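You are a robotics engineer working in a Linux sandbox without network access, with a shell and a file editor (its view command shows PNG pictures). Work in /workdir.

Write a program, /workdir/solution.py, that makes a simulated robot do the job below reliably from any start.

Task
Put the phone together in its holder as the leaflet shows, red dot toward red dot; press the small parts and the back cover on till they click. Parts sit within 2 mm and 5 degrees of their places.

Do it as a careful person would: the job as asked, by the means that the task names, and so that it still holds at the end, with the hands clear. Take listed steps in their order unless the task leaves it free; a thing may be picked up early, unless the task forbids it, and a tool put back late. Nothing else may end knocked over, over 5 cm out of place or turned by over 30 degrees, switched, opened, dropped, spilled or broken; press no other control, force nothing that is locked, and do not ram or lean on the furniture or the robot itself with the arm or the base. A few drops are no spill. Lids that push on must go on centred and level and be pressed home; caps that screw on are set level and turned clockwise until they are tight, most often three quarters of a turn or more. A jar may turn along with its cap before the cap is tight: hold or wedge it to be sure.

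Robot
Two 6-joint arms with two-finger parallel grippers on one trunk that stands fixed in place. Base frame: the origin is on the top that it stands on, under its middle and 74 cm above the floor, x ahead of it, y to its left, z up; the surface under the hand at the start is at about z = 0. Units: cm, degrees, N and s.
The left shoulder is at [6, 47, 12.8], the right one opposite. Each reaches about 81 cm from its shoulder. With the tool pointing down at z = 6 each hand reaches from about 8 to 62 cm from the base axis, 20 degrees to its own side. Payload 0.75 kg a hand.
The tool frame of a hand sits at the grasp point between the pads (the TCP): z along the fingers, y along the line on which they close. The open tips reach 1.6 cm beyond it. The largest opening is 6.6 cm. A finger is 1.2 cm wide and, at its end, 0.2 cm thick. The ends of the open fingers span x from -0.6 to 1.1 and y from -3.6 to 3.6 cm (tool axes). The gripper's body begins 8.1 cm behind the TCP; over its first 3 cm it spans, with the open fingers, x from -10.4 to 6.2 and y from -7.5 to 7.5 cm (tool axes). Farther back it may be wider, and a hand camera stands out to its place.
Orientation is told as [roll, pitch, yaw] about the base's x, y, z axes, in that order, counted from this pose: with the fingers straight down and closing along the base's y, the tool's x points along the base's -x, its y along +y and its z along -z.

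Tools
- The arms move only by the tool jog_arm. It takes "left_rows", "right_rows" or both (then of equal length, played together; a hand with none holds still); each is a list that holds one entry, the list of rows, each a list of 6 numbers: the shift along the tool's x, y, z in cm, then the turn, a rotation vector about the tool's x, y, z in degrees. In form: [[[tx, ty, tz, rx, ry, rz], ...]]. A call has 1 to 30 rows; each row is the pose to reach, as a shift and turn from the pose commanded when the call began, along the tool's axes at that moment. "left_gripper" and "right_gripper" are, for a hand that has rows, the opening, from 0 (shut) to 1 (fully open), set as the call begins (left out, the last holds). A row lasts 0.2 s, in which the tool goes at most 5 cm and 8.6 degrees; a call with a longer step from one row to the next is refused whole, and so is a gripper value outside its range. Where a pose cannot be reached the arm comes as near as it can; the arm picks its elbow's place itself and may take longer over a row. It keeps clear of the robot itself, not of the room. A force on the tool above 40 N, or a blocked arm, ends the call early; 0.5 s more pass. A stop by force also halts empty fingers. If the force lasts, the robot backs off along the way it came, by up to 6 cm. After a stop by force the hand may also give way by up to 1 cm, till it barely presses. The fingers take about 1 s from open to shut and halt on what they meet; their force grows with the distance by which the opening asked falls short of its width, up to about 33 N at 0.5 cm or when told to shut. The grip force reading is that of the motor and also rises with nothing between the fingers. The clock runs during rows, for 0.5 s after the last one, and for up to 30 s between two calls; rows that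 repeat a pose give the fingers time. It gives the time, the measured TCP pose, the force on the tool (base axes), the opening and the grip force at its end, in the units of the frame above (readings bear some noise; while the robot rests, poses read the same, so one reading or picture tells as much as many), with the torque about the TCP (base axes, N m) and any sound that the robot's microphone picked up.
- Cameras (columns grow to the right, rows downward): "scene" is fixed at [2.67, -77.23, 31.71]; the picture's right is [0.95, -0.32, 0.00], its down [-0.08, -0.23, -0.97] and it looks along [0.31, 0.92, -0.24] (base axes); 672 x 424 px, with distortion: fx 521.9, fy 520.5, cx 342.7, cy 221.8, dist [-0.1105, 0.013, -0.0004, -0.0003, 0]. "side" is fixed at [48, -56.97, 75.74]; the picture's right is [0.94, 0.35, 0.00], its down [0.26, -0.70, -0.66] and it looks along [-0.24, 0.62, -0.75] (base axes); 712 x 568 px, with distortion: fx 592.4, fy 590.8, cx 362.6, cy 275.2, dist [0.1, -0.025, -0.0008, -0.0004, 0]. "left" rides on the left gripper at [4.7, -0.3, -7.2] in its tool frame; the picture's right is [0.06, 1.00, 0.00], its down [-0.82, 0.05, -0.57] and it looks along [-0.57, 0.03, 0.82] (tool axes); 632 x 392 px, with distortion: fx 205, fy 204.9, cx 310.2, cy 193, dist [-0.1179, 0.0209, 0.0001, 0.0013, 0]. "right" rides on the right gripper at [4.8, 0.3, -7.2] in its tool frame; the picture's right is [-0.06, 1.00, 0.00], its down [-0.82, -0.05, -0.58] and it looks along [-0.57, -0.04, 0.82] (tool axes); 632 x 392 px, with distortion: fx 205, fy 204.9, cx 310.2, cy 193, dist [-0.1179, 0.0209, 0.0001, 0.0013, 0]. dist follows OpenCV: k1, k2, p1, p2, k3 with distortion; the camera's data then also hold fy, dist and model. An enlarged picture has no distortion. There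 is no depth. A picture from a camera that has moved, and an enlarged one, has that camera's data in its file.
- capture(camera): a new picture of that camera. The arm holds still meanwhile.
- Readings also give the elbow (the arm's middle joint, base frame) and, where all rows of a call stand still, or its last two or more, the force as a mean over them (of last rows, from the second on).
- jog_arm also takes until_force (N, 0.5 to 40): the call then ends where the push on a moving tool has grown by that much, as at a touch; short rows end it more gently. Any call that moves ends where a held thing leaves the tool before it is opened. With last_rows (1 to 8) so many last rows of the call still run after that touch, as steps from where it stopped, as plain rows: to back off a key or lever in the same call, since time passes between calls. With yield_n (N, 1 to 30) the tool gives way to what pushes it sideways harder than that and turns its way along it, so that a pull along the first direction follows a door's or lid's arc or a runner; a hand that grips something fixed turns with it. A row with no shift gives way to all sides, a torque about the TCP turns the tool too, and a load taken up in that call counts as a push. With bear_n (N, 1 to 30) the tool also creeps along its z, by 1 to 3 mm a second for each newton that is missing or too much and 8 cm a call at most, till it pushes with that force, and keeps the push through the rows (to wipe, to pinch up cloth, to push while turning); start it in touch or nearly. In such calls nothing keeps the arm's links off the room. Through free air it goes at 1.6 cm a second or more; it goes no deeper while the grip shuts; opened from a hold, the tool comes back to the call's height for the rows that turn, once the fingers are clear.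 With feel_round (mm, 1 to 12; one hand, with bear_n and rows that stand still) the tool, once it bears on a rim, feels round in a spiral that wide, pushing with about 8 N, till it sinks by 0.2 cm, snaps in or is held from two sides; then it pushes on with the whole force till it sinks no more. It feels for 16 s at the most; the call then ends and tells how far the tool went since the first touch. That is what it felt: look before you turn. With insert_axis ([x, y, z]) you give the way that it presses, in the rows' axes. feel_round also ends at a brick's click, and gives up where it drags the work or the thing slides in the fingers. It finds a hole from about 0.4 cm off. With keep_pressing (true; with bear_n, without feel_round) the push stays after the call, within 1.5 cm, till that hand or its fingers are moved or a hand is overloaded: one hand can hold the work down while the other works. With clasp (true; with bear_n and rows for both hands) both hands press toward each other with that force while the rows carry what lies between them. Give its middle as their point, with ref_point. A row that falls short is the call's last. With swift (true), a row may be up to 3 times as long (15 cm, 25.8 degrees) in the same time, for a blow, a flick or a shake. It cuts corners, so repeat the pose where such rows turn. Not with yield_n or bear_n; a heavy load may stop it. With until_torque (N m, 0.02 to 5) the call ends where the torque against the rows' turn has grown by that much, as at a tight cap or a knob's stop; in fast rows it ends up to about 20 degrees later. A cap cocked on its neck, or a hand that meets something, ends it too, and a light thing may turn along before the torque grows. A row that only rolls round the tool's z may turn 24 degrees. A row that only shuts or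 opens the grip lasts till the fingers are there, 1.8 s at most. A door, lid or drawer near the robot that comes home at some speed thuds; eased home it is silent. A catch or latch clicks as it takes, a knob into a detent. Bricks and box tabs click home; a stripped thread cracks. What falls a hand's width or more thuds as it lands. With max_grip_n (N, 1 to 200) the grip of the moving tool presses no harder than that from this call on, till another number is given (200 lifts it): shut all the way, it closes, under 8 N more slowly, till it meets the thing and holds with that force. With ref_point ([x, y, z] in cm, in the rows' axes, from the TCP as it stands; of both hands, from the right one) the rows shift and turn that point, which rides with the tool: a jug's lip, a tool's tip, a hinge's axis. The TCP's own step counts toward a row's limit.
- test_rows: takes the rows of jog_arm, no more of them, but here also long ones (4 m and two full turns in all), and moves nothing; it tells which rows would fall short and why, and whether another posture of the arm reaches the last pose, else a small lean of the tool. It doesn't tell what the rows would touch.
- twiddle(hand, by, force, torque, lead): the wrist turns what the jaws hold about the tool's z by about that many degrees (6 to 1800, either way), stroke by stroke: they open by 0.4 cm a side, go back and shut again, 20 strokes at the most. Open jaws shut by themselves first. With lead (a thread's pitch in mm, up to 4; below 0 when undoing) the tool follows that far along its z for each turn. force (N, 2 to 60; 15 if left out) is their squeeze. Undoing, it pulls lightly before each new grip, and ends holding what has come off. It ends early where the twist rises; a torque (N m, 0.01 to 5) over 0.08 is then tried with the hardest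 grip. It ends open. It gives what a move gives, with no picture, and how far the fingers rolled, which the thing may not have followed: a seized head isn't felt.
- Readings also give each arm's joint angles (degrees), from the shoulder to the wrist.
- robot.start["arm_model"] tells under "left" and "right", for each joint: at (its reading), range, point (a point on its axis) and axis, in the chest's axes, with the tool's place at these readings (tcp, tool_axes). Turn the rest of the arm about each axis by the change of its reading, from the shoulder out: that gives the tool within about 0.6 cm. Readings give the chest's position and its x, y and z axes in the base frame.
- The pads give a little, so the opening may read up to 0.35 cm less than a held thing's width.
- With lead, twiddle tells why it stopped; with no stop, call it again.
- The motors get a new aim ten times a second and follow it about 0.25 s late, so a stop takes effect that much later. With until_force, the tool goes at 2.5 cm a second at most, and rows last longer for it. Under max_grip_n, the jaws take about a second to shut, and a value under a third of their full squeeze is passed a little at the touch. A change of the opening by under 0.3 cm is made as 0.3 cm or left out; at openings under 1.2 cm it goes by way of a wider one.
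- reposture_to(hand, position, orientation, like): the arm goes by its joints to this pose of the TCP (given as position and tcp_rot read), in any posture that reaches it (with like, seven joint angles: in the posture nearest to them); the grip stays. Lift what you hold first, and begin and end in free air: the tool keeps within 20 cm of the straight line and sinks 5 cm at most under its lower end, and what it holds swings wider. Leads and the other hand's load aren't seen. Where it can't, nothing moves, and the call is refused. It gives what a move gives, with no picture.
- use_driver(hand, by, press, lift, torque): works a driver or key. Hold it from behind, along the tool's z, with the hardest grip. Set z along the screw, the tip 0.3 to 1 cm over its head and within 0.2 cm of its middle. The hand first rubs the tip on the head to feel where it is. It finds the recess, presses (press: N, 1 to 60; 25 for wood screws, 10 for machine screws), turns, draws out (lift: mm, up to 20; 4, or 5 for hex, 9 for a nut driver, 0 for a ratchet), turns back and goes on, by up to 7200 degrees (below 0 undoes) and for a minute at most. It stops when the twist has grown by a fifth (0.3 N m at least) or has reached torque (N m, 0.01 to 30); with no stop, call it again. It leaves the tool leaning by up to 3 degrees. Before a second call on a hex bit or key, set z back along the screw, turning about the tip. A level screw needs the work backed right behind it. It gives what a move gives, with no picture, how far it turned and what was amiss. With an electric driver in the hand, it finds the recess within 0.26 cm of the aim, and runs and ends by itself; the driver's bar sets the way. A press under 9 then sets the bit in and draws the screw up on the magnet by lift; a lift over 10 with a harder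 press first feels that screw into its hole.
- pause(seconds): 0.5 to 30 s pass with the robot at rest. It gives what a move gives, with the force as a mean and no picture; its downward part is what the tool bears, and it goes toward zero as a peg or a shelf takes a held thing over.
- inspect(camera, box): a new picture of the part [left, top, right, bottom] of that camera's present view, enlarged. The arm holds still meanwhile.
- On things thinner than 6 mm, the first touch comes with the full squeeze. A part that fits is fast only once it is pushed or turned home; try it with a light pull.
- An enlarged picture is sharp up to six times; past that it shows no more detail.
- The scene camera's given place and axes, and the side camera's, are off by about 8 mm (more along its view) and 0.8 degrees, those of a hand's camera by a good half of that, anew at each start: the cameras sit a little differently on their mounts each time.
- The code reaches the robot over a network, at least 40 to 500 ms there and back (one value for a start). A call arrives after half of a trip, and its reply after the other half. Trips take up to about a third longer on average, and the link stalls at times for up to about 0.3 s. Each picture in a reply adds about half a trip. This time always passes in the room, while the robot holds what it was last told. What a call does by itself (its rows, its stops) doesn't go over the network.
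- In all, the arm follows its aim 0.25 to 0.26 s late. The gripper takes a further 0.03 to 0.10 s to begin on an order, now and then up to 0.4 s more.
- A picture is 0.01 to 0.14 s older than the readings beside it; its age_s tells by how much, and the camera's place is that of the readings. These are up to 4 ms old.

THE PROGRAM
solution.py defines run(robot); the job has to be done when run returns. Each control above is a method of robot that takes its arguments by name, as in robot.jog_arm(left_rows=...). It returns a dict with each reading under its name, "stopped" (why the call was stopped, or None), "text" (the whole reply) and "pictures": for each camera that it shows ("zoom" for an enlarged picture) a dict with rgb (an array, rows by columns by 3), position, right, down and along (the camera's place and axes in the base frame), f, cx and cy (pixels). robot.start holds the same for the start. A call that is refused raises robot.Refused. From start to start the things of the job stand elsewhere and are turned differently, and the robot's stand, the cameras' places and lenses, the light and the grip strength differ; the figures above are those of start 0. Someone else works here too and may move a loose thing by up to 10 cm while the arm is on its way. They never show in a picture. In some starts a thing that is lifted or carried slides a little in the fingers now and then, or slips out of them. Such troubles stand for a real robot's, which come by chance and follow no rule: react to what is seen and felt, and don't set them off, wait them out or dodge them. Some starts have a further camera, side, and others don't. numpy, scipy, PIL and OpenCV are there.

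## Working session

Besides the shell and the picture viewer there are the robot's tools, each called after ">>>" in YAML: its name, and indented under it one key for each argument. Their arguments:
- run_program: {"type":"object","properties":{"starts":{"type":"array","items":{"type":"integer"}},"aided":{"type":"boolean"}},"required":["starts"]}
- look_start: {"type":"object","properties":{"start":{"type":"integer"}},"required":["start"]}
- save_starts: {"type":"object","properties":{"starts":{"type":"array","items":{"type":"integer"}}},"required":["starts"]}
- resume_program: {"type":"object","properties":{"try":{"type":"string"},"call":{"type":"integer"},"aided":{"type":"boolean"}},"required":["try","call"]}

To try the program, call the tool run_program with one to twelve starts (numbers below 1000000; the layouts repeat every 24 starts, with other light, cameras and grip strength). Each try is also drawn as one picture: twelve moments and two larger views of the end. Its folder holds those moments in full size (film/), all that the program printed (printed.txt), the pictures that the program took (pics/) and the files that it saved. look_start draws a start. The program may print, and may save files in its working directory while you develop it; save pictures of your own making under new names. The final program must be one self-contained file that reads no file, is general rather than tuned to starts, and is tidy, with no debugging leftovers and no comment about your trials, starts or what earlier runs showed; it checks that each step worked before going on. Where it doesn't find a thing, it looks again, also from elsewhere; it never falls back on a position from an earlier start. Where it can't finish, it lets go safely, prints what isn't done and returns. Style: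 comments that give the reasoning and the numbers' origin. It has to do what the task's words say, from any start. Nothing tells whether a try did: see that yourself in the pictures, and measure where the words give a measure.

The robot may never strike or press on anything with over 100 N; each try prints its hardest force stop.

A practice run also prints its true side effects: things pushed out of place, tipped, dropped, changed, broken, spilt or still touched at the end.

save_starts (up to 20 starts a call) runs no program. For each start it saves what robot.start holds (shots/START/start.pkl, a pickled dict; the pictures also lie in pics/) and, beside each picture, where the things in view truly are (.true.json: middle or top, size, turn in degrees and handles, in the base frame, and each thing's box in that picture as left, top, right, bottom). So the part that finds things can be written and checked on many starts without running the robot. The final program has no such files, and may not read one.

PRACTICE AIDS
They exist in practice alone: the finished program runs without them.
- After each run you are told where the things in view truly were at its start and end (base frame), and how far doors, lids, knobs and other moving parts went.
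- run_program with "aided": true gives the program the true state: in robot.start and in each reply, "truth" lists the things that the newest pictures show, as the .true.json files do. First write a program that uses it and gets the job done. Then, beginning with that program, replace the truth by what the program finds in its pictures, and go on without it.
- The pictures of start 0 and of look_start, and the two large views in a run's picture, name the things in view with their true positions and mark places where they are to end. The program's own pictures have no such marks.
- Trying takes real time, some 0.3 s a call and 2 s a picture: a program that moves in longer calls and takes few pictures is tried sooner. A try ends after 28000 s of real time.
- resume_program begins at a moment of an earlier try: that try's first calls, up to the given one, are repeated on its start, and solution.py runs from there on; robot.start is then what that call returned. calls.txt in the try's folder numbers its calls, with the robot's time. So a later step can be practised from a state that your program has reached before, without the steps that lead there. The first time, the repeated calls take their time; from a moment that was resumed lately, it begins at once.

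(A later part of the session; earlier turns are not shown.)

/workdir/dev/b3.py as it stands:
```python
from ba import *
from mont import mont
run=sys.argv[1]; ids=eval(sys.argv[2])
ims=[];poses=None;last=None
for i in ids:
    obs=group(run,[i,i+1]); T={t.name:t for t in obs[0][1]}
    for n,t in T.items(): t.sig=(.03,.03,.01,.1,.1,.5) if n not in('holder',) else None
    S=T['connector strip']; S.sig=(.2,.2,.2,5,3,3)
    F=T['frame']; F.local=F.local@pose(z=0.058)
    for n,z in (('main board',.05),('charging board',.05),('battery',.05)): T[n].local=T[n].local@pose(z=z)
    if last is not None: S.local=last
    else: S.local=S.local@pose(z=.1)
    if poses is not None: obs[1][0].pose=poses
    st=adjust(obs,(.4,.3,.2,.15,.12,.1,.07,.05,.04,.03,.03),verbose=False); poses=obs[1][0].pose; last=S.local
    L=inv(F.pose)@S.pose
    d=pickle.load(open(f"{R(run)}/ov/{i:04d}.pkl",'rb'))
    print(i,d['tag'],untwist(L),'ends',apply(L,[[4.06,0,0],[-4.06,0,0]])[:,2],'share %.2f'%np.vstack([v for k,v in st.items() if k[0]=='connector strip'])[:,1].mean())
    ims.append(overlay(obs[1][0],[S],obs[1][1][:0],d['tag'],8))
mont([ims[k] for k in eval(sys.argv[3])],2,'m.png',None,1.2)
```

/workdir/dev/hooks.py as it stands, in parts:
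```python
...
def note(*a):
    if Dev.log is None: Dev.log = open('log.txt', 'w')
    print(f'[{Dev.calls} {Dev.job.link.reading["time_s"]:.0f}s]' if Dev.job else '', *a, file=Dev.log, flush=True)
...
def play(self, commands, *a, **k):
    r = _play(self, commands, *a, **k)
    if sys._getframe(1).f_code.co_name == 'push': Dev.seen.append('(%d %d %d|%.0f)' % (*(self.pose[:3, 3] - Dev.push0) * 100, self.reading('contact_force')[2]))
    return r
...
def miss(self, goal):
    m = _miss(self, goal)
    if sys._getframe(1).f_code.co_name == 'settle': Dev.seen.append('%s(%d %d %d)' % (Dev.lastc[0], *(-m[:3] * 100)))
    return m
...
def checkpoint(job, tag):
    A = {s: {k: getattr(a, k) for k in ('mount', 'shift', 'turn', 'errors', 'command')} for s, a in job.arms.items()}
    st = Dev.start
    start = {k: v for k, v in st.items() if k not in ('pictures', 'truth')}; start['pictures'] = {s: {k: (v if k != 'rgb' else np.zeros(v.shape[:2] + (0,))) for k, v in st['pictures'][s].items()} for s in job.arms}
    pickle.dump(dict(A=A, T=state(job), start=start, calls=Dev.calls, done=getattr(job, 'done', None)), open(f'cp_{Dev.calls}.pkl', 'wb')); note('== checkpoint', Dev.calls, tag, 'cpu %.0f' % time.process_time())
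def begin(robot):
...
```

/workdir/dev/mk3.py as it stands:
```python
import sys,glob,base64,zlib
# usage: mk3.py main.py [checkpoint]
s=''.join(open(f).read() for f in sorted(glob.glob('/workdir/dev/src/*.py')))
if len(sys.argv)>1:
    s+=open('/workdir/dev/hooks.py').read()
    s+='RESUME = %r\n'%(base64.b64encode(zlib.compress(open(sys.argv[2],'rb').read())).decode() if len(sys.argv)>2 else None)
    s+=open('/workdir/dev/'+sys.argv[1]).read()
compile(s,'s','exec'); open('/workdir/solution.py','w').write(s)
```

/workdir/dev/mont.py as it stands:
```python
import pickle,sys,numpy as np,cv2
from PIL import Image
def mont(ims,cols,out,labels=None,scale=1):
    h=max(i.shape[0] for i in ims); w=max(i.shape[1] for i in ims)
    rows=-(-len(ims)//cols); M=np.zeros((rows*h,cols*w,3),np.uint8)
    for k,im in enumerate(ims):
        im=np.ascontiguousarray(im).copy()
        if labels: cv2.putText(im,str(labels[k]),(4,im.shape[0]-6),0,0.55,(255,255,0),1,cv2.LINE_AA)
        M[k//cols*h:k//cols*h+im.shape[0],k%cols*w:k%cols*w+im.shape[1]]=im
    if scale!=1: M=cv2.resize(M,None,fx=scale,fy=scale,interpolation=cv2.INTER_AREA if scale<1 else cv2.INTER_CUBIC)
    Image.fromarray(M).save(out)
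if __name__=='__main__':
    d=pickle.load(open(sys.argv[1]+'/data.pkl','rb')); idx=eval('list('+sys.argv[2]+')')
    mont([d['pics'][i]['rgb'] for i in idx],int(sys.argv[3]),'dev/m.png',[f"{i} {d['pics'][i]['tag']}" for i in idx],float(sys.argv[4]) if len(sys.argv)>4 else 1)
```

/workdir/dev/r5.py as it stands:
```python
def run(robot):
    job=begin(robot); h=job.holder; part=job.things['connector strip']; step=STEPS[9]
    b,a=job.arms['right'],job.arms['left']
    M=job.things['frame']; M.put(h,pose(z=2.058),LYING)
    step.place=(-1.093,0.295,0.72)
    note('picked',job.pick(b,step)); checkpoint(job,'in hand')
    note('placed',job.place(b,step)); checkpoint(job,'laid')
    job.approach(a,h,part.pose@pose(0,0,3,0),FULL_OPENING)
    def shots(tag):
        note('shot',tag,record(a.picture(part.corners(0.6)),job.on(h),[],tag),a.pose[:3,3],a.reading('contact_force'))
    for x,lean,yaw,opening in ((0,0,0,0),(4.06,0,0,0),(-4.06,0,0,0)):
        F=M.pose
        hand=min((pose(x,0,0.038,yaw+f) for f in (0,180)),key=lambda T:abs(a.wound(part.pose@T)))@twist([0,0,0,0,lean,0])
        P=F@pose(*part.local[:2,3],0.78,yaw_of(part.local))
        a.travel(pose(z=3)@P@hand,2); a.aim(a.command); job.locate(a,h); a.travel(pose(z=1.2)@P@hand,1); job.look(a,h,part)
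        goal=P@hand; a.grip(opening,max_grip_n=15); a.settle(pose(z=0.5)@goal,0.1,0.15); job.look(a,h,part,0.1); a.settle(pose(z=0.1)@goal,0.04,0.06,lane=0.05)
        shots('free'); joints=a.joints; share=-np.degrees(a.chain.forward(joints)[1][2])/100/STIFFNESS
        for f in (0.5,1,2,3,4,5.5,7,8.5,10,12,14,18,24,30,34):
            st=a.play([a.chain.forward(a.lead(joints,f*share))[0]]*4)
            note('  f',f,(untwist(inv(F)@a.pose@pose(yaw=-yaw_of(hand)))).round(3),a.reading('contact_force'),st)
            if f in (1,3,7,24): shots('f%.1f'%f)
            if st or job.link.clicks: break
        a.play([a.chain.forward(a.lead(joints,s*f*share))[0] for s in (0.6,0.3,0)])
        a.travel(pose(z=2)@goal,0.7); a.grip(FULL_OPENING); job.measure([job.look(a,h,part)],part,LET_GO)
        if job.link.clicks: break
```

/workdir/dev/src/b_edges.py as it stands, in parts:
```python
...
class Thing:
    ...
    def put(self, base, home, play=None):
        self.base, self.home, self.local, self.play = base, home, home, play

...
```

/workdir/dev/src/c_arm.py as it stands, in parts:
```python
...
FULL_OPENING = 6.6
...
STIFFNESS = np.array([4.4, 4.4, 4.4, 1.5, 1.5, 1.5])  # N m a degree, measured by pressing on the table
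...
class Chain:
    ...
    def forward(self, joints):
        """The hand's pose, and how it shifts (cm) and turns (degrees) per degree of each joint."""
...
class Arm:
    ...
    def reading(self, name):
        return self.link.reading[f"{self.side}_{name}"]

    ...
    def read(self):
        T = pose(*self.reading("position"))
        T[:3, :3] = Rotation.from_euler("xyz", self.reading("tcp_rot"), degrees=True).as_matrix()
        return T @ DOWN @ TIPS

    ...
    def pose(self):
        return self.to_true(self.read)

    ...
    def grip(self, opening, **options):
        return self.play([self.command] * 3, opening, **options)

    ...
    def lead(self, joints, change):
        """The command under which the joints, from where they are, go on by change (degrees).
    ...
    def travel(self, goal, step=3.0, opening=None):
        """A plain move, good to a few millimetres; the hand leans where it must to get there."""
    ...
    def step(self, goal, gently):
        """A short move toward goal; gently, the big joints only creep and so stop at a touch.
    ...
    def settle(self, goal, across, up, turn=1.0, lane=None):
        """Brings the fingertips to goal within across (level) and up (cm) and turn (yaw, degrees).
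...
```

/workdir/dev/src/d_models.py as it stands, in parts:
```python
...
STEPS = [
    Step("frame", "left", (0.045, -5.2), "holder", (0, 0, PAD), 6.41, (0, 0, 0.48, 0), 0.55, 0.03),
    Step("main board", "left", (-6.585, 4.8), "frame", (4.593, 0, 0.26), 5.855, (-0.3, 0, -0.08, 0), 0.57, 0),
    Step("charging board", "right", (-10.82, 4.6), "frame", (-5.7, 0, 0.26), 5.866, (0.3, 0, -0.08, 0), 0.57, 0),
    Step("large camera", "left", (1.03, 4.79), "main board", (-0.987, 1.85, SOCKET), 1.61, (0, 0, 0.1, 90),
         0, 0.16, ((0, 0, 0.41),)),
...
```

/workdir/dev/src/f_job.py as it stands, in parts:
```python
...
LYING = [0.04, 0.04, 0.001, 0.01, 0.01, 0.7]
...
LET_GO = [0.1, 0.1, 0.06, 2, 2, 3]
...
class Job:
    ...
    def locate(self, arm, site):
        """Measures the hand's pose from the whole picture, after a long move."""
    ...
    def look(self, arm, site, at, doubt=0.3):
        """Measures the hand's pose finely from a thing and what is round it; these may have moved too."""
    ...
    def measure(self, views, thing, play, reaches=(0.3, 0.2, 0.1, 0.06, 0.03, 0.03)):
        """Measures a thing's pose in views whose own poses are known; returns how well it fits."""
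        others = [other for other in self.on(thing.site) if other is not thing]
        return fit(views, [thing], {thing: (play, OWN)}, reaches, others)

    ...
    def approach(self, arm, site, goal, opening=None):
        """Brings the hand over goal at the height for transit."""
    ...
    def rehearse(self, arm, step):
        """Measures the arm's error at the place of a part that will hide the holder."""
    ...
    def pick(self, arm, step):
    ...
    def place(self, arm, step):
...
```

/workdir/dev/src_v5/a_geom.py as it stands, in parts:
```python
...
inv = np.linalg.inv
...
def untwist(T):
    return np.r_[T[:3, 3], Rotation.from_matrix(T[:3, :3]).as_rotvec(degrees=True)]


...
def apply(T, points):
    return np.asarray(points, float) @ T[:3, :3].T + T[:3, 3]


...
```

```bash
cd /workdir/runs/086_start0; paste <(sed -n 48,97p calls.txt) <(sed -n 48,97p ../052_start0/calls.txt) | head -50; cd /workdir/dev; python3 - <<'EOF'
from mont import mont
import cv2,glob
fs=sorted(glob.glob('/workdir/runs/086_start0/film/*.png'))
ims=[cv2.imread(f)[...,::-1] for f in fs]
print(ims[0].shape)
h,w=ims[0].shape[:2]
ims=[cv2.resize(i[int(h*.1):int(h*.8),int(w*.3):int(w*.7)],None,fx=1.5,fy=1.5) for i in ims[6:10]]
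mont(ims,4,'m.png',None,1)
EOF
```

```text
48 80.5 s inspect	48 80.5 s inspect
49 82.3 s jog_arm	49 82.3 s jog_arm
50 82.5 s inspect	50 82.5 s inspect
51 84.7 s jog_arm	51 84.7 s jog_arm
52 84.9 s inspect	52 84.9 s inspect
53 86.5 s jog_arm	53 86.5 s jog_arm
54 89.7 s jog_arm	54 89.2 s jog_arm
55 90.7 s reposture_to	55 90.2 s reposture_to
56 92.4 s jog_arm	56 91.9 s jog_arm
57 93.3 s reposture_to	57 92.8 s reposture_to
58 93.5 s inspect	58 93.0 s inspect
59 97.3 s pause	59 96.8 s pause
60 101.0 s pause	60 100.5 s pause
61 104.7 s pause	61 104.3 s pause
62 108.5 s pause	62 108.0 s pause
63 109.4 s reposture_to	63 108.9 s reposture_to
64 113.1 s pause	64 112.6 s pause
65 116.8 s pause	65 116.3 s pause
66 117.7 s reposture_to	66 117.2 s reposture_to
67 121.4 s pause	67 120.9 s pause
68 121.6 s inspect	68 121.1 s inspect
69 125.5 s pause	69 125.0 s pause
70 129.2 s pause	70 128.7 s pause
71 130.1 s reposture_to	71 129.7 s reposture_to
72 131.1 s reposture_to	72 130.6 s reposture_to
73 133.6 s pause	73 133.1 s pause
74 134.5 s reposture_to	74 134.0 s reposture_to
75 134.7 s inspect	75 134.2 s inspect
76 135.8 s reposture_to	76 135.3 s reposture_to
77 136.7 s reposture_to	77 136.2 s reposture_to
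78 137.6 s reposture_to	78 137.2 s reposture_to
79 137.9 s inspect	79 137.4 s inspect
80 144.1 s jog_arm	80 138.8 s jog_arm
81 144.3 s inspect	81 139.0 s inspect
82 148.2 s pause	82 142.9 s pause
83 149.1 s reposture_to	83 143.8 s reposture_to
84 152.8 s pause	84 147.5 s pause
85 156.5 s pause	85 151.2 s pause
86 160.2 s pause	86 154.9 s pause
87 163.9 s pause	87 158.6 s pause
88 164.9 s reposture_to	88 159.6 s reposture_to
89 165.9 s reposture_to	89 160.6 s reposture_to
90 169.6 s pause	90 164.3 s pause
91 170.5 s reposture_to	91 165.2 s reposture_to
92 171.4 s reposture_to	92 166.2 s reposture_to
93 175.2 s pause	93 169.9 s pause
94 178.9 s pause	94 173.6 s pause
95 180.6 s jog_arm	95 175.3 s jog_arm
96 181.9 s jog_arm	96 176.6 s jog_arm
97 182.1 s inspect	97 176.8 s inspect
(400, 640, 3)
```

View /workdir/dev/m.png

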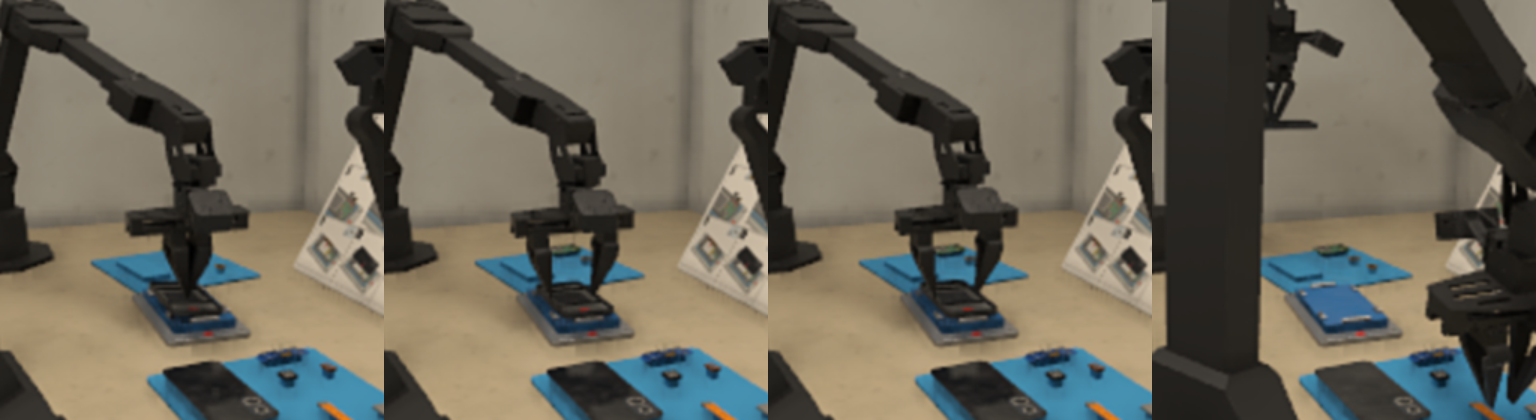

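```bash
cd /workdir/dev; python3 - <<'EOF'
s=open('r5.py').read()
s=s.replace("    M=job.things['frame'];","    m=STEPS[0]; m.grip=(0,0,0.2,0); m.ledge=0.3; job.rehearse(a,m); note('picked',job.pick(a,m)); note('placed',job.place(a,m))\n    M=job.things['frame'];")
open('r5.py','w').write(s)
EOF
python3 mk3.py r5.py ../runs/052_start0/cp_18.pkl
```

```text
(no output)
```

>>> resume_program:
  try: "052_start0"
  call: 18

```text
start 0: the program ran to its end; ended at 591 s after 346 calls; force stops 0; side effects: none; picture: runs/087_start0/film.png
truly, at the start (base frame, cm): phone frame middle [28.1, 29.3, 1.8], turned -79.0 degrees; main board middle [36.6, 37.7, 1.5], turned -79.0 degrees; charging board middle [33.8, -10.2, 1.6], turned -84.0 degrees; phone battery middle [25.6, -30.5, 1.6], turned -84.0 degrees; large camera middle [38.1, 30.3, 1.6], turned -79.0 degrees; small camera middle [39.1, 24.8, 1.6], turned -79.0 degrees; loudspeaker middle [32.0, -15.8, 1.6], turned -84.0 degrees; vibration motor middle [36.8, -15.3, 1.6], turned -84.0 degrees; board shield middle [37.8, -25.9, 1.4], turned -84.0 degrees; connector strip middle [33.0, -26.3, 1.3], turned -84.0 degrees; back cover middle [24.2, -16.8, 1.5], turned -84.0 degrees; blue parts board middle [30.3, -21.4, 0.7], turned -84.0 degrees; blue parts board middle [33.2, 30.4, 0.7], turned -79.0 degrees; leaflet middle [62.0, 4.0, 13.3], turned -87.0 degrees
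truly, at the end (base frame, cm): phone frame middle [28.9, 8.5, 2.4], turned -90.0 degrees; main board middle [36.6, 37.7, 1.5], turned -79.0 degrees; charging board middle [33.8, -10.3, 1.6], turned -85.0 degrees; phone battery middle [25.4, -30.5, 1.6], turned -85.0 degrees; large camera middle [38.1, 30.3, 1.6], turned -79.0 degrees; small camera middle [39.1, 24.8, 1.6], turned -79.0 degrees; loudspeaker middle [31.9, -15.9, 1.6], turned -85.0 degrees; vibration motor middle [36.7, -15.5, 1.6], turned -85.0 degrees; board shield middle [37.6, -26.0, 1.4], turned -85.0 degrees; connector strip middle [29.2, 9.8, 2.6], turned -90.0 degrees; back cover middle [24.1, -16.8, 1.5], turned -85.0 degrees; blue parts board middle [33.2, 30.4, 0.7], turned -79.0 degrees; blue parts board middle [30.2, -21.5, 0.7], turned -85.0 degrees; leaflet middle [62.0, 4.0, 13.3], turned -87.0 degrees
```

```bash
cd /workdir/dev; grep -E "  f |REPLY|measure connector strip in frame|checkpoint|measure frame" ../runs/087_start0/log.txt | cut -c1-200 | tail -80
```

```text
[33 46s]   measure frame in left 4 share 0.99 off [ 0.   -0.01  0.    0.    0.    0.01] local [ 0.05 -5.21  1.4 ]
[76 103s]   measure frame in hand 9 share 0.99 off [ 0.    0.   -0.    0.01 -0.03  0.  ] local [-0.01  0.01  0.18]
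[83 113s]   measure frame in hand 10 share 0.99 off [-0.    0.    0.    0.07  0.05  0.  ] local [0.   0.01 0.18]
[92 139s]   measure frame in hand 12 share 0.98 off [-0.   -0.   -0.    0.08  0.1  -0.01] local [0.   0.01 0.18]
[95 142s]   measure frame in hand 14 share 0.98 off [-0.   -0.   -0.    0.07  0.11 -0.  ] local [0.   0.01 0.18]
[96 142s]   measure frame in hand 16 share 0.98 off [-0.   -0.   -0.    0.07  0.12 -0.  ] local [0.   0.01 0.18]
[127 220s]   measure frame in holder 20 share 0.97 off [-0.02 -0.    0.03  0.1  -0.01 -0.12] local [-0.02 -0.    2.03]
[163 293s] == checkpoint 163 in hand cpu 2
[221 402s]   measure connector strip in frame 41 share 0.98 off [ 0.03  0.01 -0.06 -0.06 -0.84  0.17] local [-1.06  0.3   0.74]
[221 402s] == checkpoint 221 laid cpu 2
[245 435s]   f 0.5 [-1.09  0.34  0.9   0.06  0.34  0.21] [1.0, -0.6, 0.5] None
[246 436s]   f 1 [-1.11  0.35  0.82  0.06  0.34  0.21] [-0.3, -0.4, 1.4] None
[249 440s]   f 2 [-1.2   0.29  0.7   0.06  0.43  0.22] [0.0, 0.2, 3.6] None
[250 441s]   f 3 [-1.35  0.17  0.7  -0.24  0.93  0.25] [0.3, 1.4, 4.3] None
[253 444s]   f 4 [-1.33  0.18  0.69 -0.24  0.83  0.25] [-0.2, 1.0, 5.5] None
[254 446s]   f 5.5 [-1.3   0.2   0.69 -0.14  0.73  0.24] [0.0, 1.6, 5.3] None
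[255 447s]   f 7 [-1.3   0.2   0.68 -0.14  0.83  0.25] [0.0, 1.1, 10.7] None
[258 450s]   f 8.5 [-1.27  0.22  0.66 -0.14  0.73  0.24] [-0.1, 0.5, 10.3] None
[259 452s]   f 10 [-1.27  0.22  0.65 -0.14  0.73  0.24] [-0.5, 2.7, 11.3] None
[260 453s]   f 12 [-1.26  0.23  0.65 -0.14  0.73  0.24] [-1.0, 0.6, 13.7] None
[261 455s]   f 14 [-1.26  0.23  0.65 -0.14  0.74  0.14] [0.1, 0.4, 14.3] None
[262 456s]   f 18 [-1.26  0.24  0.64 -0.14  0.74  0.14] [-0.5, 0.0, 18.6] None
[263 458s]   f 24 [-1.26  0.24  0.63 -0.14  0.74  0.14] [-0.1, -1.7, 24.7] None
[266 461s]   f 30 [-1.26  0.24  0.61  0.06  0.85  0.05] [0.0, 0.8, 29.2] None
[267 462s]   f 34 [-1.26  0.25  0.61  0.06  0.85 -0.05] [-0.5, 0.9, 32.1] None
[272 469s]   measure connector strip in frame 51 share 1.00 off [-0.11 -0.04 -0.07 -0.14  1.11  0.26] local [-1.21  0.25  0.73]
[291 497s]   f 0.5 [2.8  0.26 0.89 0.01 0.21 0.36] [-2.5, 2.5, 0.7] None
[292 499s]   f 1 [2.87 0.32 0.84 0.11 0.01 0.35] [0.2, -1.0, 0.9] None
[295 502s]   f 2 [2.83 0.28 0.77 0.01 0.11 0.36] [0.7, -1.0, 0.7] None
[296 503s]   f 3 [2.68 0.29 0.64 0.11 0.51 0.39] [-0.3, 0.1, 4.1] None
[299 506s]   f 4 [2.69 0.29 0.64 0.11 0.41 0.38] [1.3, -1.3, 5.9] None
[300 508s]   f 5.5 [2.68 0.27 0.64 0.01 0.51 0.39] [-1.2, 1.9, 4.7] None
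[301 509s]   f 7 [2.68 0.26 0.63 0.01 0.51 0.39] [0.3, 0.3, 8.1] None
[304 512s]   f 8.5 [2.69 0.27 0.62 0.01 0.51 0.39] [0.9, -0.8, 10.6] None
[305 514s]   f 10 [ 2.69  0.26  0.62 -0.09  0.71  0.4 ] [-1.5, 2.4, 8.9] None
[306 516s]   f 12 [ 2.69  0.26  0.61 -0.09  0.71  0.4 ] [-0.6, -0.9, 13.2] None
[307 517s]   f 14 [2.71 0.27 0.61 0.01 0.61 0.39] [0.2, -0.5, 15.0] None
[308 518s]   f 18 [2.72 0.28 0.6  0.01 0.61 0.39] [-0.1, -0.1, 17.7] None
[309 520s]   f 24 [2.73 0.29 0.61 0.11 0.61 0.29] [-0.5, -0.1, 24.1] None
[312 523s]   f 30 [2.72 0.3  0.6  0.21 0.62 0.19] [0.3, -0.6, 29.6] None
[313 525s]   f 34 [2.7  0.28 0.59 0.11 0.72 0.2 ] [-0.6, 0.6, 30.7] None
[318 531s]   measure connector strip in frame 61 share 1.00 off [-0.08 -0.04 -0.03 -0.21  1.21  0.16] local [-1.17  0.26  0.77]
[337 557s]   f 0.5 [-5.23  0.23  0.88 -0.07  0.39  0.24] [0.0, -0.2, 0.5] None
[338 559s]   f 1 [-5.17  0.27  0.86  0.03  0.19  0.23] [0.4, -0.1, 1.2] None
[341 562s]   f 2 [-5.25  0.24  0.75  0.03  0.29  0.24] [-0.1, -0.5, 1.4] None
[342 563s]   f 3 [-5.38  0.13  0.62 -0.27  0.79  0.27] [-1.0, 1.2, 2.6] None
[345 566s]   f 4 [-5.38  0.13  0.61 -0.37  0.79  0.27] [-0.1, 0.7, 4.1] None
[346 568s]   f 5.5 [-5.35  0.16  0.6  -0.27  0.69  0.27] [0.0, 0.4, 7.2] None
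[347 569s]   f 7 [-5.35  0.16  0.59 -0.27  0.69  0.27] [-1.3, 0.8, 7.4] None
[350 572s]   f 8.5 [-5.34  0.17  0.58 -0.27  0.69  0.27] [-1.0, 1.1, 10.4] None
[351 574s]   f 10 [-5.34  0.18  0.57 -0.17  0.59  0.26] [1.0, -1.4, 11.2] None
[352 575s]   f 12 [-5.36  0.18  0.57 -0.17  0.69  0.27] [-0.8, -0.4, 9.4] None
[353 577s]   f 14 [-5.38  0.17  0.55 -0.17  0.69  0.27] [0.1, -0.1, 13.1] None
[354 578s]   f 18 [-5.39  0.17  0.54 -0.17  0.8   0.17] [-1.3, -0.9, 15.5] None
[355 580s]   f 24 [-5.43  0.16  0.52 -0.17  0.9   0.18] [-1.1, 2.3, 21.5] None
[358 583s]   f 30 [-5.45  0.16  0.53 -0.27  1.    0.19] [0.1, 0.3, 28.4] None
[359 584s]   f 34 [-5.46  0.17  0.51 -0.27  1.    0.19] [-0.5, 2.6, 32.0] None
[364 591s]   measure connector strip in frame 71 share 0.97 off [-0.26 -0.02 -0.07 -0.04  0.47  0.08] local [-1.36  0.27  0.73]
```

```bash
cd /workdir/dev; python3 - <<'EOF'
from mont import mont
import cv2,glob
ims=[]
for r in ('083','069'):
    im=cv2.imread(f'/workdir/runs/{r}_start0/film.png')[...,::-1]; ims.append(im[600:].copy())
mont(ims,1,'m.png',None,1.2)
EOF
```

```text
(no output)
```

View /workdir/dev/m.png

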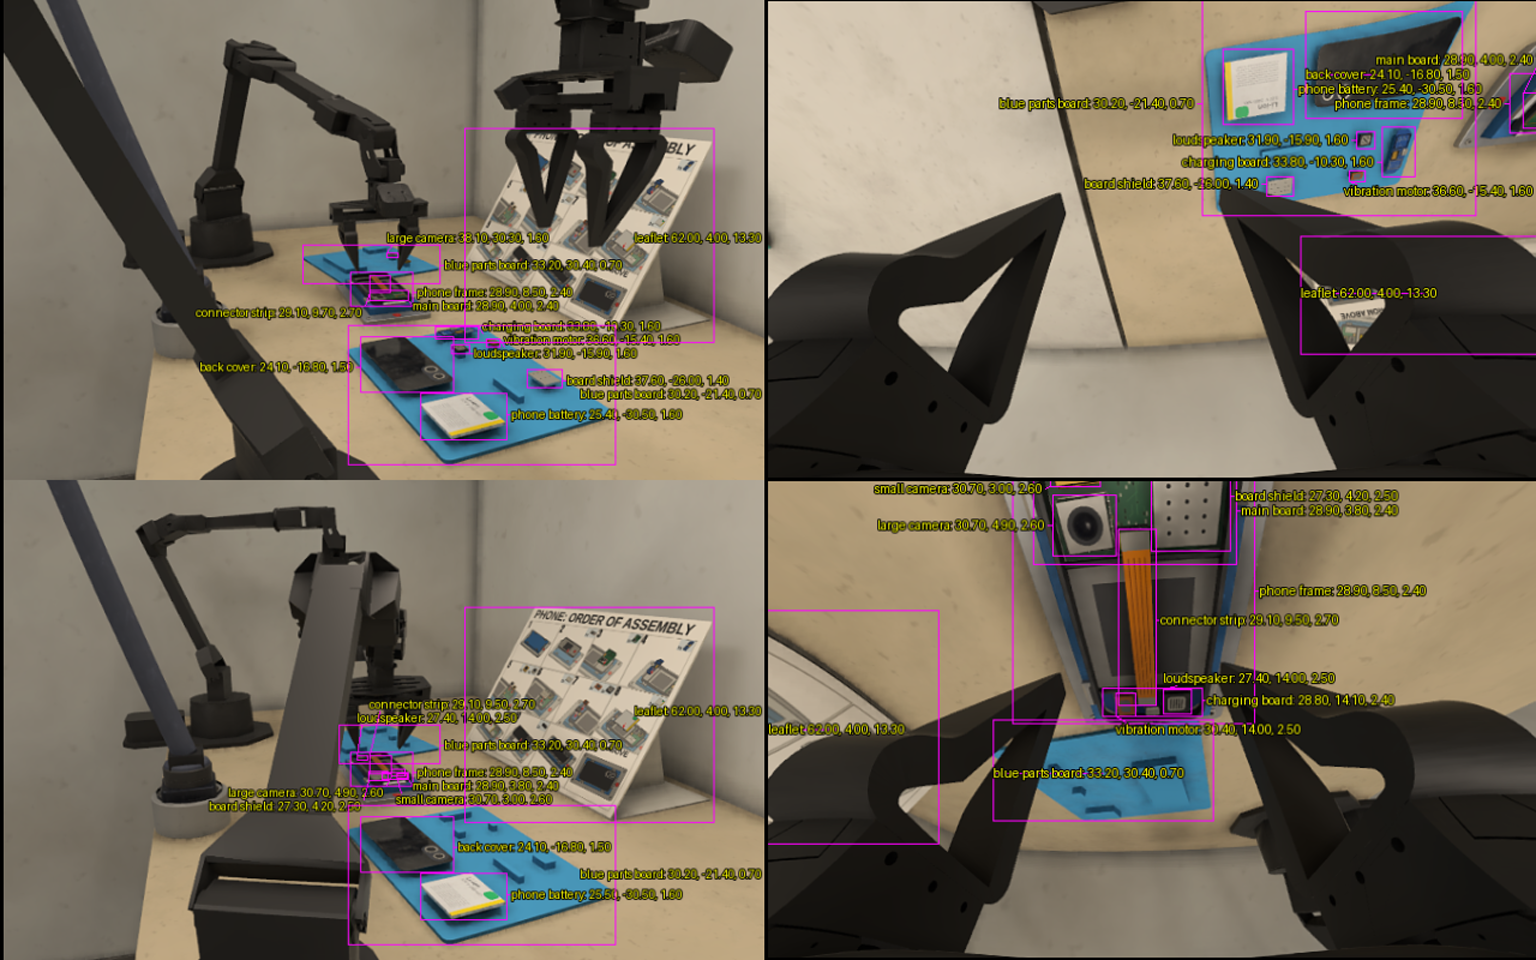

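```bash
cd /workdir/dev; grep -E "shot|  f " ../runs/068_start0/log.txt | cut -c1-120 | head -60; python3 b3.py 068 "range(6,42,2)" "(0,2)" 2>&1 | tail -20
```

```text
[1108 1808s] shot free 8 [29.22 10.25  2.97] [0.3, 1.9, 1.1]
[1109 1808s] shot free 9 [29.22 10.25  2.97] [0.3, 1.9, 1.1]
[1110 1810s]   f 0.5 [-0.84  0.27  0.74] [-2.6, -4.4, 2.4] None
[1111 1811s]   f 1 [-0.93  0.3   0.68] [1.5, 4.8, 5.5] None
[1113 1812s] shot f1 10 [29.21 10.29  2.84] [2.2, 5.9, 5.7]
[1114 1812s] shot f1 11 [29.21 10.29  2.84] [2.2, 5.9, 5.7]
[1115 1814s]   f 2 [-0.94  0.31  0.68] [3.0, 5.4, 6.8] None
[1116 1815s]   f 4 [-0.94  0.32  0.67] [3.1, 6.4, 7.8] None
[1118 1817s] shot f4 12 [29.21 10.28  2.83] [2.3, 6.6, 8.6]
[1119 1817s] shot f4 13 [29.21 10.28  2.83] [2.3, 6.6, 8.6]
[1120 1818s]   f 8 [-0.87  0.29  0.67] [0.2, 0.5, 9.5] None
[1121 1820s]   f 15 [-0.87  0.29  0.65] [2.0, 3.8, 17.4] None
[1123 1821s] shot f15 14 [29.19 10.22  2.8 ] [1.6, 3.1, 17.3]
[1124 1821s] shot f15 15 [29.19 10.22  2.8 ] [1.6, 3.1, 17.3]
[1125 1823s]   f 25 [-0.88  0.29  0.65] [0.7, 2.8, 26.4] None
[1126 1824s]   f 35 [-0.88  0.29  0.63] [1.0, 3.8, 35.2] None
[1128 1826s] shot f35 16 [29.2  10.23  2.78] [0.7, 1.7, 34.2]
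[1129 1826s] shot f35 17 [29.2  10.23  2.78] [0.7, 1.7, 34.2]
[1133 1834s] shot after 18 [29.25 10.21  4.73] [3.0, 2.9, -0.8]
[1134 1834s] shot after 19 [29.25 10.21  4.73] [3.0, 2.9, -0.8]
[1151 1865s] shot free 22 [29.27  6.04  2.98] [-0.5, -1.0, 0.2]
[1152 1865s] shot free 23 [29.27  6.04  2.98] [-0.5, -1.0, 0.2]
[1153 1867s]   f 0.5 [3.33 0.21 0.9 ] [0.3, -1.2, 1.0] None
[1154 1869s]   f 1 [3.34 0.2  0.76] [0.8, 2.0, 0.5] None
[1156 1870s] shot f1 24 [29.25  6.02  2.79] [0.6, 1.0, 2.5]
[1157 1870s] shot f1 25 [29.25  6.02  2.79] [0.6, 1.0, 2.5]
[1158 1872s]   f 2 [3.41 0.13 0.75] [-2.9, -6.6, 2.6] None
[1159 1873s]   f 4 [3.38 0.13 0.72] [0.3, 0.8, 4.7] None
[1161 1874s] shot f4 26 [29.2   5.97  2.75] [1.3, 0.7, 5.4]
[1162 1874s] shot f4 27 [29.2   5.97  2.75] [1.3, 0.7, 5.4]
[1163 1876s]   f 8 [3.4  0.14 0.71] [-1.3, -2.7, 6.0] None
[1164 1878s]   f 15 [3.42 0.15 0.68] [2.1, 3.4, 17.5] None
[1166 1879s] shot f15 28 [29.22  5.94  2.72] [1.9, 2.4, 16.8]
[1167 1879s] shot f15 29 [29.22  5.94  2.72] [1.9, 2.4, 16.8]
[1168 1881s]   f 25 [3.42 0.17 0.67] [-2.5, -3.7, 22.7] None
[1169 1882s]   f 35 [3.43 0.17 0.66] [-2.6, -4.9, 29.4] None
[1171 1883s] shot f35 30 [29.23  5.93  2.68] [-3.2, -5.3, 30.8]
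[1172 1883s] shot f35 31 [29.23  5.93  2.68] [-3.2, -5.3, 30.8]
[1176 1891s] shot after 32 [29.41  6.25  4.76] [3.4, 6.5, 0.1]
[1177 1891s] shot after 33 [29.41  6.25  4.76] [3.4, 6.5, 0.1]
[1192 1915s] shot free 36 [29.15  8.13  2.99] [-1.7, -3.7, 0.6]
[1193 1915s] shot free 37 [29.15  8.13  2.99] [-1.7, -3.7, 0.6]
[1194 1917s]   f 0.5 [1.31 0.09 0.8 ] [-3.6, -4.9, 0.0] None
[1195 1918s]   f 1 [1.24 0.16 0.81] [-1.6, -1.3, 1.8] None
[1197 1920s] shot f1 38 [29.16  8.12  2.89] [0.5, -0.4, 2.4]
[1198 1920s] shot f1 39 [29.16  8.12  2.89] [0.5, -0.4, 2.4]
[1199 1922s]   f 2 [1.3  0.15 0.76] [-1.3, -1.9, 3.1] None
[1200 1923s]   f 4 [1.28 0.17 0.71] [1.4, 4.3, 9.5] None
[1202 1924s] shot f4 40 [29.17  8.08  2.8 ] [2.1, 4.9, 8.7]
[1203 1924s] shot f4 41 [29.17  8.08  2.8 ] [2.1, 4.9, 8.7]
[1204 1926s]   f 8 [1.26 0.14 0.69] [0.9, 2.9, 12.4] None
[1205 1928s]   f 15 [1.27 0.13 0.68] [-0.6, -3.6, 15.9] None
[1207 1929s] shot f15 42 [29.13  8.08  2.77] [-1.3, -3.3, 15.3]
[1208 1929s] shot f15 43 [29.13  8.08  2.77] [-1.3, -3.3, 15.3]
[1209 1931s]   f 25 [1.27 0.14 0.66] [2.2, 5.6, 28.5] None
[1210 1932s]   f 35 [1.28 0.14 0.65] [0.1, 0.7, 34.2] None
[1212 1933s] shot f35 44 [29.13  8.07  2.73] [-0.3, 0.3, 34.7]
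[1213 1933s] shot f35 45 [29.13  8.07  2.73] [-0.3, 0.3, 34.7]
[1217 1941s] shot after 46 [29.19  8.37  4.95] [2.9, 7.7, 0.7]
[1218 1941s] shot after 47 [29.19  8.37  4.95] [2.9, 7.7, 0.7]
6 locate [-1.03   0.274  0.765  0.063  0.232  0.085] ends [0.748 0.781] share 0.99
8 free [-1.098  0.239  0.763  0.362  0.1    0.355] ends [0.756 0.77 ] share 0.48
10 f1 [-1.136  0.231  0.668  0.326  0.054 -0.035] ends [0.664 0.672] share 0.45
12 f4 [-1.14   0.228  0.662  0.347  0.203 -0.004] ends [0.647 0.676] share 0.45
14 f15 [-1.085  0.22   0.659  0.398  0.227  0.073] ends [0.643 0.675] share 0.44
16 f35 [-1.078  0.217  0.663 -0.179  0.221  0.099] ends [0.647 0.679] share 0.44
18 after [-1.047  0.238  0.732 -0.271  0.538 -0.401] ends [0.694 0.77 ] share 0.61
20 locate [-0.996  0.227  0.785 -0.612 -0.228 -0.407] ends [0.802 0.769] share 0.64
22 free [-0.907  0.24   0.92  -0.902  4.187 -0.261] ends [0.624 1.217] share 0.41
24 f1 [-0.925  0.263  0.958  0.234  5.236 -1.121] ends [0.587 1.329] share 0.38
26 f4 [-0.918  0.322  0.974  0.638  5.608 -1.297] ends [0.577 1.372] share 0.35
28 f15 [-0.92   0.226  1.007  2.157  4.933 -3.038] ends [0.654 1.36 ] share 0.31
30 f35 [-0.904  0.217  1.021  3.022  4.81  -3.106] ends [0.675 1.367] share 0.23
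32 after [-1.103  0.295  0.941  2.429  4.622 -2.07 ] ends [0.61  1.271] share 0.57
34 locate [-0.986  0.272  1.143  2.125  3.99  -1.842] ends [0.858 1.428] share 0.50
36 free [-1.024  0.33   1.153  1.991  5.333 -2.666] ends [0.773 1.534] share 0.34
38 f1 [-1.059  0.383  1.109  3.037  4.377 -2.793] ends [0.795 1.424] share 0.35
40 f4 [-0.973  0.381  1.046  3.956  3.464 -2.912] ends [0.794 1.299] share 0.33
```

```bash
cd /workdir/dev; python3 b3.py 076 "range(9,31,2)" "(0,2)" 2>&1 | tail -20; grep -E "  f " ../runs/076_start0/log.txt | head -10
```

```text
9 free [-1.031  0.289  0.745  2.904 -0.237 -0.294] ends [0.761 0.728] share 0.88
11 f0.5 [-1.023  0.298  1.064  3.104  5.074 -0.588] ends [0.704 1.424] share 0.86
13 f1.0 [-1.018  0.294  1.098  3.099  6.2   -0.719] ends [0.658 1.537] share 0.85
15 f2.0 [-1.012  0.291  1.098  3.137  6.191 -0.696] ends [0.659 1.537] share 0.85
17 f4.0 [-0.964  0.269  1.082  3.044  6.042 -0.672] ends [0.654 1.511] share 0.85
19 f7.0 [-0.788  0.272  0.928  4.603  6.104 -0.991] ends [0.494 1.362] share 0.34
21 f10.0 [-0.81   0.292  0.732  2.921  1.55  -0.892] ends [0.621 0.844] share 0.63
23 f14.0 [-1.039  0.316  0.73   2.983  1.281 -1.25 ] ends [0.637 0.823] share 0.86
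25 f18.0 [-1.045  0.317  0.728  3.008  1.279 -1.27 ] ends [0.635 0.821] share 0.85
27 f24.0 [-1.047  0.319  0.725  2.988  1.24  -1.312] ends [0.635 0.815] share 0.85
29 after [-1.223 -0.115  0.845  0.062  1.567  3.774] ends [0.734 0.955] share 0.86
[1075 1724s]   f 0.5 [2.92 0.27 0.82] [1.9, 3.4, 2.0] None
[1079 1727s]   f 1 [2.93 0.25 0.74] [1.5, 1.1, 4.8] None
[1083 1730s]   f 2 [2.94 0.25 0.74] [0.1, 0.6, 4.2] None
[1087 1733s]   f 4 [2.96 0.23 0.74] [-1.2, -1.6, 6.0] None
[1091 1736s]   f 7 [2.96 0.23 0.69] [-2.8, -1.7, 8.7] None
[1095 1740s]   f 10 [2.97 0.23 0.69] [-2.9, -3.6, 10.9] None
[1099 1743s]   f 14 [2.97 0.23 0.67] [-1.4, -3.3, 16.6] None
[1103 1746s]   f 18 [2.96 0.25 0.66] [1.1, 2.7, 20.7] None
[1107 1749s]   f 24 [2.95 0.26 0.65] [1.5, 0.7, 26.3] None
[1147 1806s]   f 0.5 [3.09 0.21 0.8 ] [-0.4, -1.9, -0.5] None
```

```bash
cd /workdir/dev; cat > r6.py <<'EOF'
def run(robot):
    job=begin(robot); h=job.holder; part=job.things['connector strip']; step=STEPS[9]
    arm=job.arms['right']
    M=job.things['frame']; M.put(h,pose(z=2.058),LYING)
    for n in ('main board','charging board'): job.things[n].put(M,job.things[n].home@pose(z=-0.005),LYING)
    step.grip=(0,0,-0.28,0); step.squeeze=200
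    if part.base is not arm: note('picked',job.pick(arm,step)); checkpoint(job,'in hand')
    def nominal():
        a=apply(job.things['main board'].local,[-1.63,0.296,0]); b=apply(job.things['charging board'].local,[0.545,0.295,0])
        return pose(*((a+b)/2)[:2],0.66,np.degrees(np.arctan2(a[1]-b[1],a[0]-b[0]))),np.linalg.norm(a-b)
    def hand_for(z,x=0,y=0): return M.pose@nominal()[0]@pose(x,y,z)@inv(part.local)
    job.approach(arm,h,hand_for(0)); job.locate(arm,h); arm.travel(hand_for(1.7),1.5); job.look(arm,h,part)
    arm.settle(hand_for(0.6),0.1,0.15); job.look(arm,h,part,0.12)
    arm.settle(hand_for(0.25),0.05,0.06,lane=0.08); job.look(arm,h,part,0.06)
    arm.settle(hand_for(0.14),0.03,0.05,0.3,lane=0.04); job.look(arm,h,part,0.05)
    note('nominal',untwist(nominal()[0]),nominal()[1])
    joints=arm.joints; share=-np.degrees(arm.chain.forward(joints)[1][2])/100/STIFFNESS
    trim=np.zeros(3); k=0
    plan=[(f,0,0) for f in (1,2,3,4,5,6,6,7,7,8,8,10,10,13,13,16,16,20,20)]+[(f,x,y) for x,y in ((.08,0),(0,.08),(-.08,0),(0,-.08),(0,0)) for f in (3,3,6,6,10,14)]
    for f,x,y in plan:
        C=arm.chain.forward(arm.lead(joints,f*share))[0]
        C=pose(*trim[:2],0)@pose(*C[:3,3],trim[2])@pose(*-C[:3,3])@C
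        st=arm.play([C]*4); k+=1
        if k%3==0: job.look(arm,h,part,0.05)
        m=arm.miss(hand_for(0,x,y)); trim+=0.7*m[[0,1,5]]
        note('  f',f,x,y,untwist(inv(M.pose@nominal()[0])@part.pose).round(3),arm.reading('contact_force'),st,trim)
        if st or job.link.clicks: break
    arm.play([arm.chain.forward(arm.lead(joints,s*f*share))[0] for s in (0.6,0.3,0)])
    arm.grip(1.5); arm.travel(pose(z=2)@arm.pose,0.7); arm.grip(FULL_OPENING); job.measure([job.look(arm,h,part)],part,LET_GO) if 0 else None
EOF
python3 mk3.py r6.py ../runs/052_start0/cp_297.pkl
```

```text
(no output)
```

>>> resume_program:
  try: "052_start0"
  call: 297

```text
start 0: the program ran to its end; ended at 714 s after 172 calls; force stops 0; side effects: none; picture: runs/088_start0/film.png
truly, at the start (base frame, cm): phone frame middle [28.1, 29.3, 1.8], turned -79.0 degrees; main board middle [36.6, 37.7, 1.5], turned -79.0 degrees; charging board middle [33.8, -10.2, 1.6], turned -84.0 degrees; phone battery middle [25.6, -30.5, 1.6], turned -84.0 degrees; large camera middle [38.1, 30.3, 1.6], turned -79.0 degrees; small camera middle [39.1, 24.8, 1.6], turned -79.0 degrees; loudspeaker middle [32.0, -15.8, 1.6], turned -84.0 degrees; vibration motor middle [36.8, -15.3, 1.6], turned -84.0 degrees; board shield middle [37.8, -25.9, 1.4], turned -84.0 degrees; connector strip middle [33.0, -26.3, 1.3], turned -84.0 degrees; back cover middle [24.2, -16.8, 1.5], turned -84.0 degrees; blue parts board middle [30.3, -21.4, 0.7], turned -84.0 degrees; blue parts board middle [33.2, 30.4, 0.7], turned -79.0 degrees; leaflet middle [62.0, 4.0, 13.3], turned -87.0 degrees
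truly, at the end (base frame, cm): phone frame middle [28.9, 8.5, 2.4], turned -90.0 degrees; main board middle [28.9, 3.9, 2.4], turned -90.0 degrees; charging board middle [28.9, 14.2, 2.4], turned -90.0 degrees; phone battery middle [25.5, -30.5, 1.6], turned -84.0 degrees; large camera middle [38.1, 30.3, 1.6], turned -79.0 degrees; small camera middle [39.1, 24.8, 1.6], turned -79.0 degrees; loudspeaker middle [31.9, -15.8, 1.6], turned -85.0 degrees; vibration motor middle [36.7, -15.4, 1.6], turned -84.0 degrees; board shield middle [37.7, -25.9, 1.4], turned -84.0 degrees; connector strip middle [29.1, 9.6, 2.7], turned -89.0 degrees; back cover middle [24.2, -16.8, 1.5], turned -84.0 degrees; blue parts board middle [33.2, 30.4, 0.7], turned -79.0 degrees; blue parts board middle [30.3, -21.4, 0.7], turned -84.0 degrees; leaflet middle [62.0, 4.0, 13.3], turned -87.0 degrees
```

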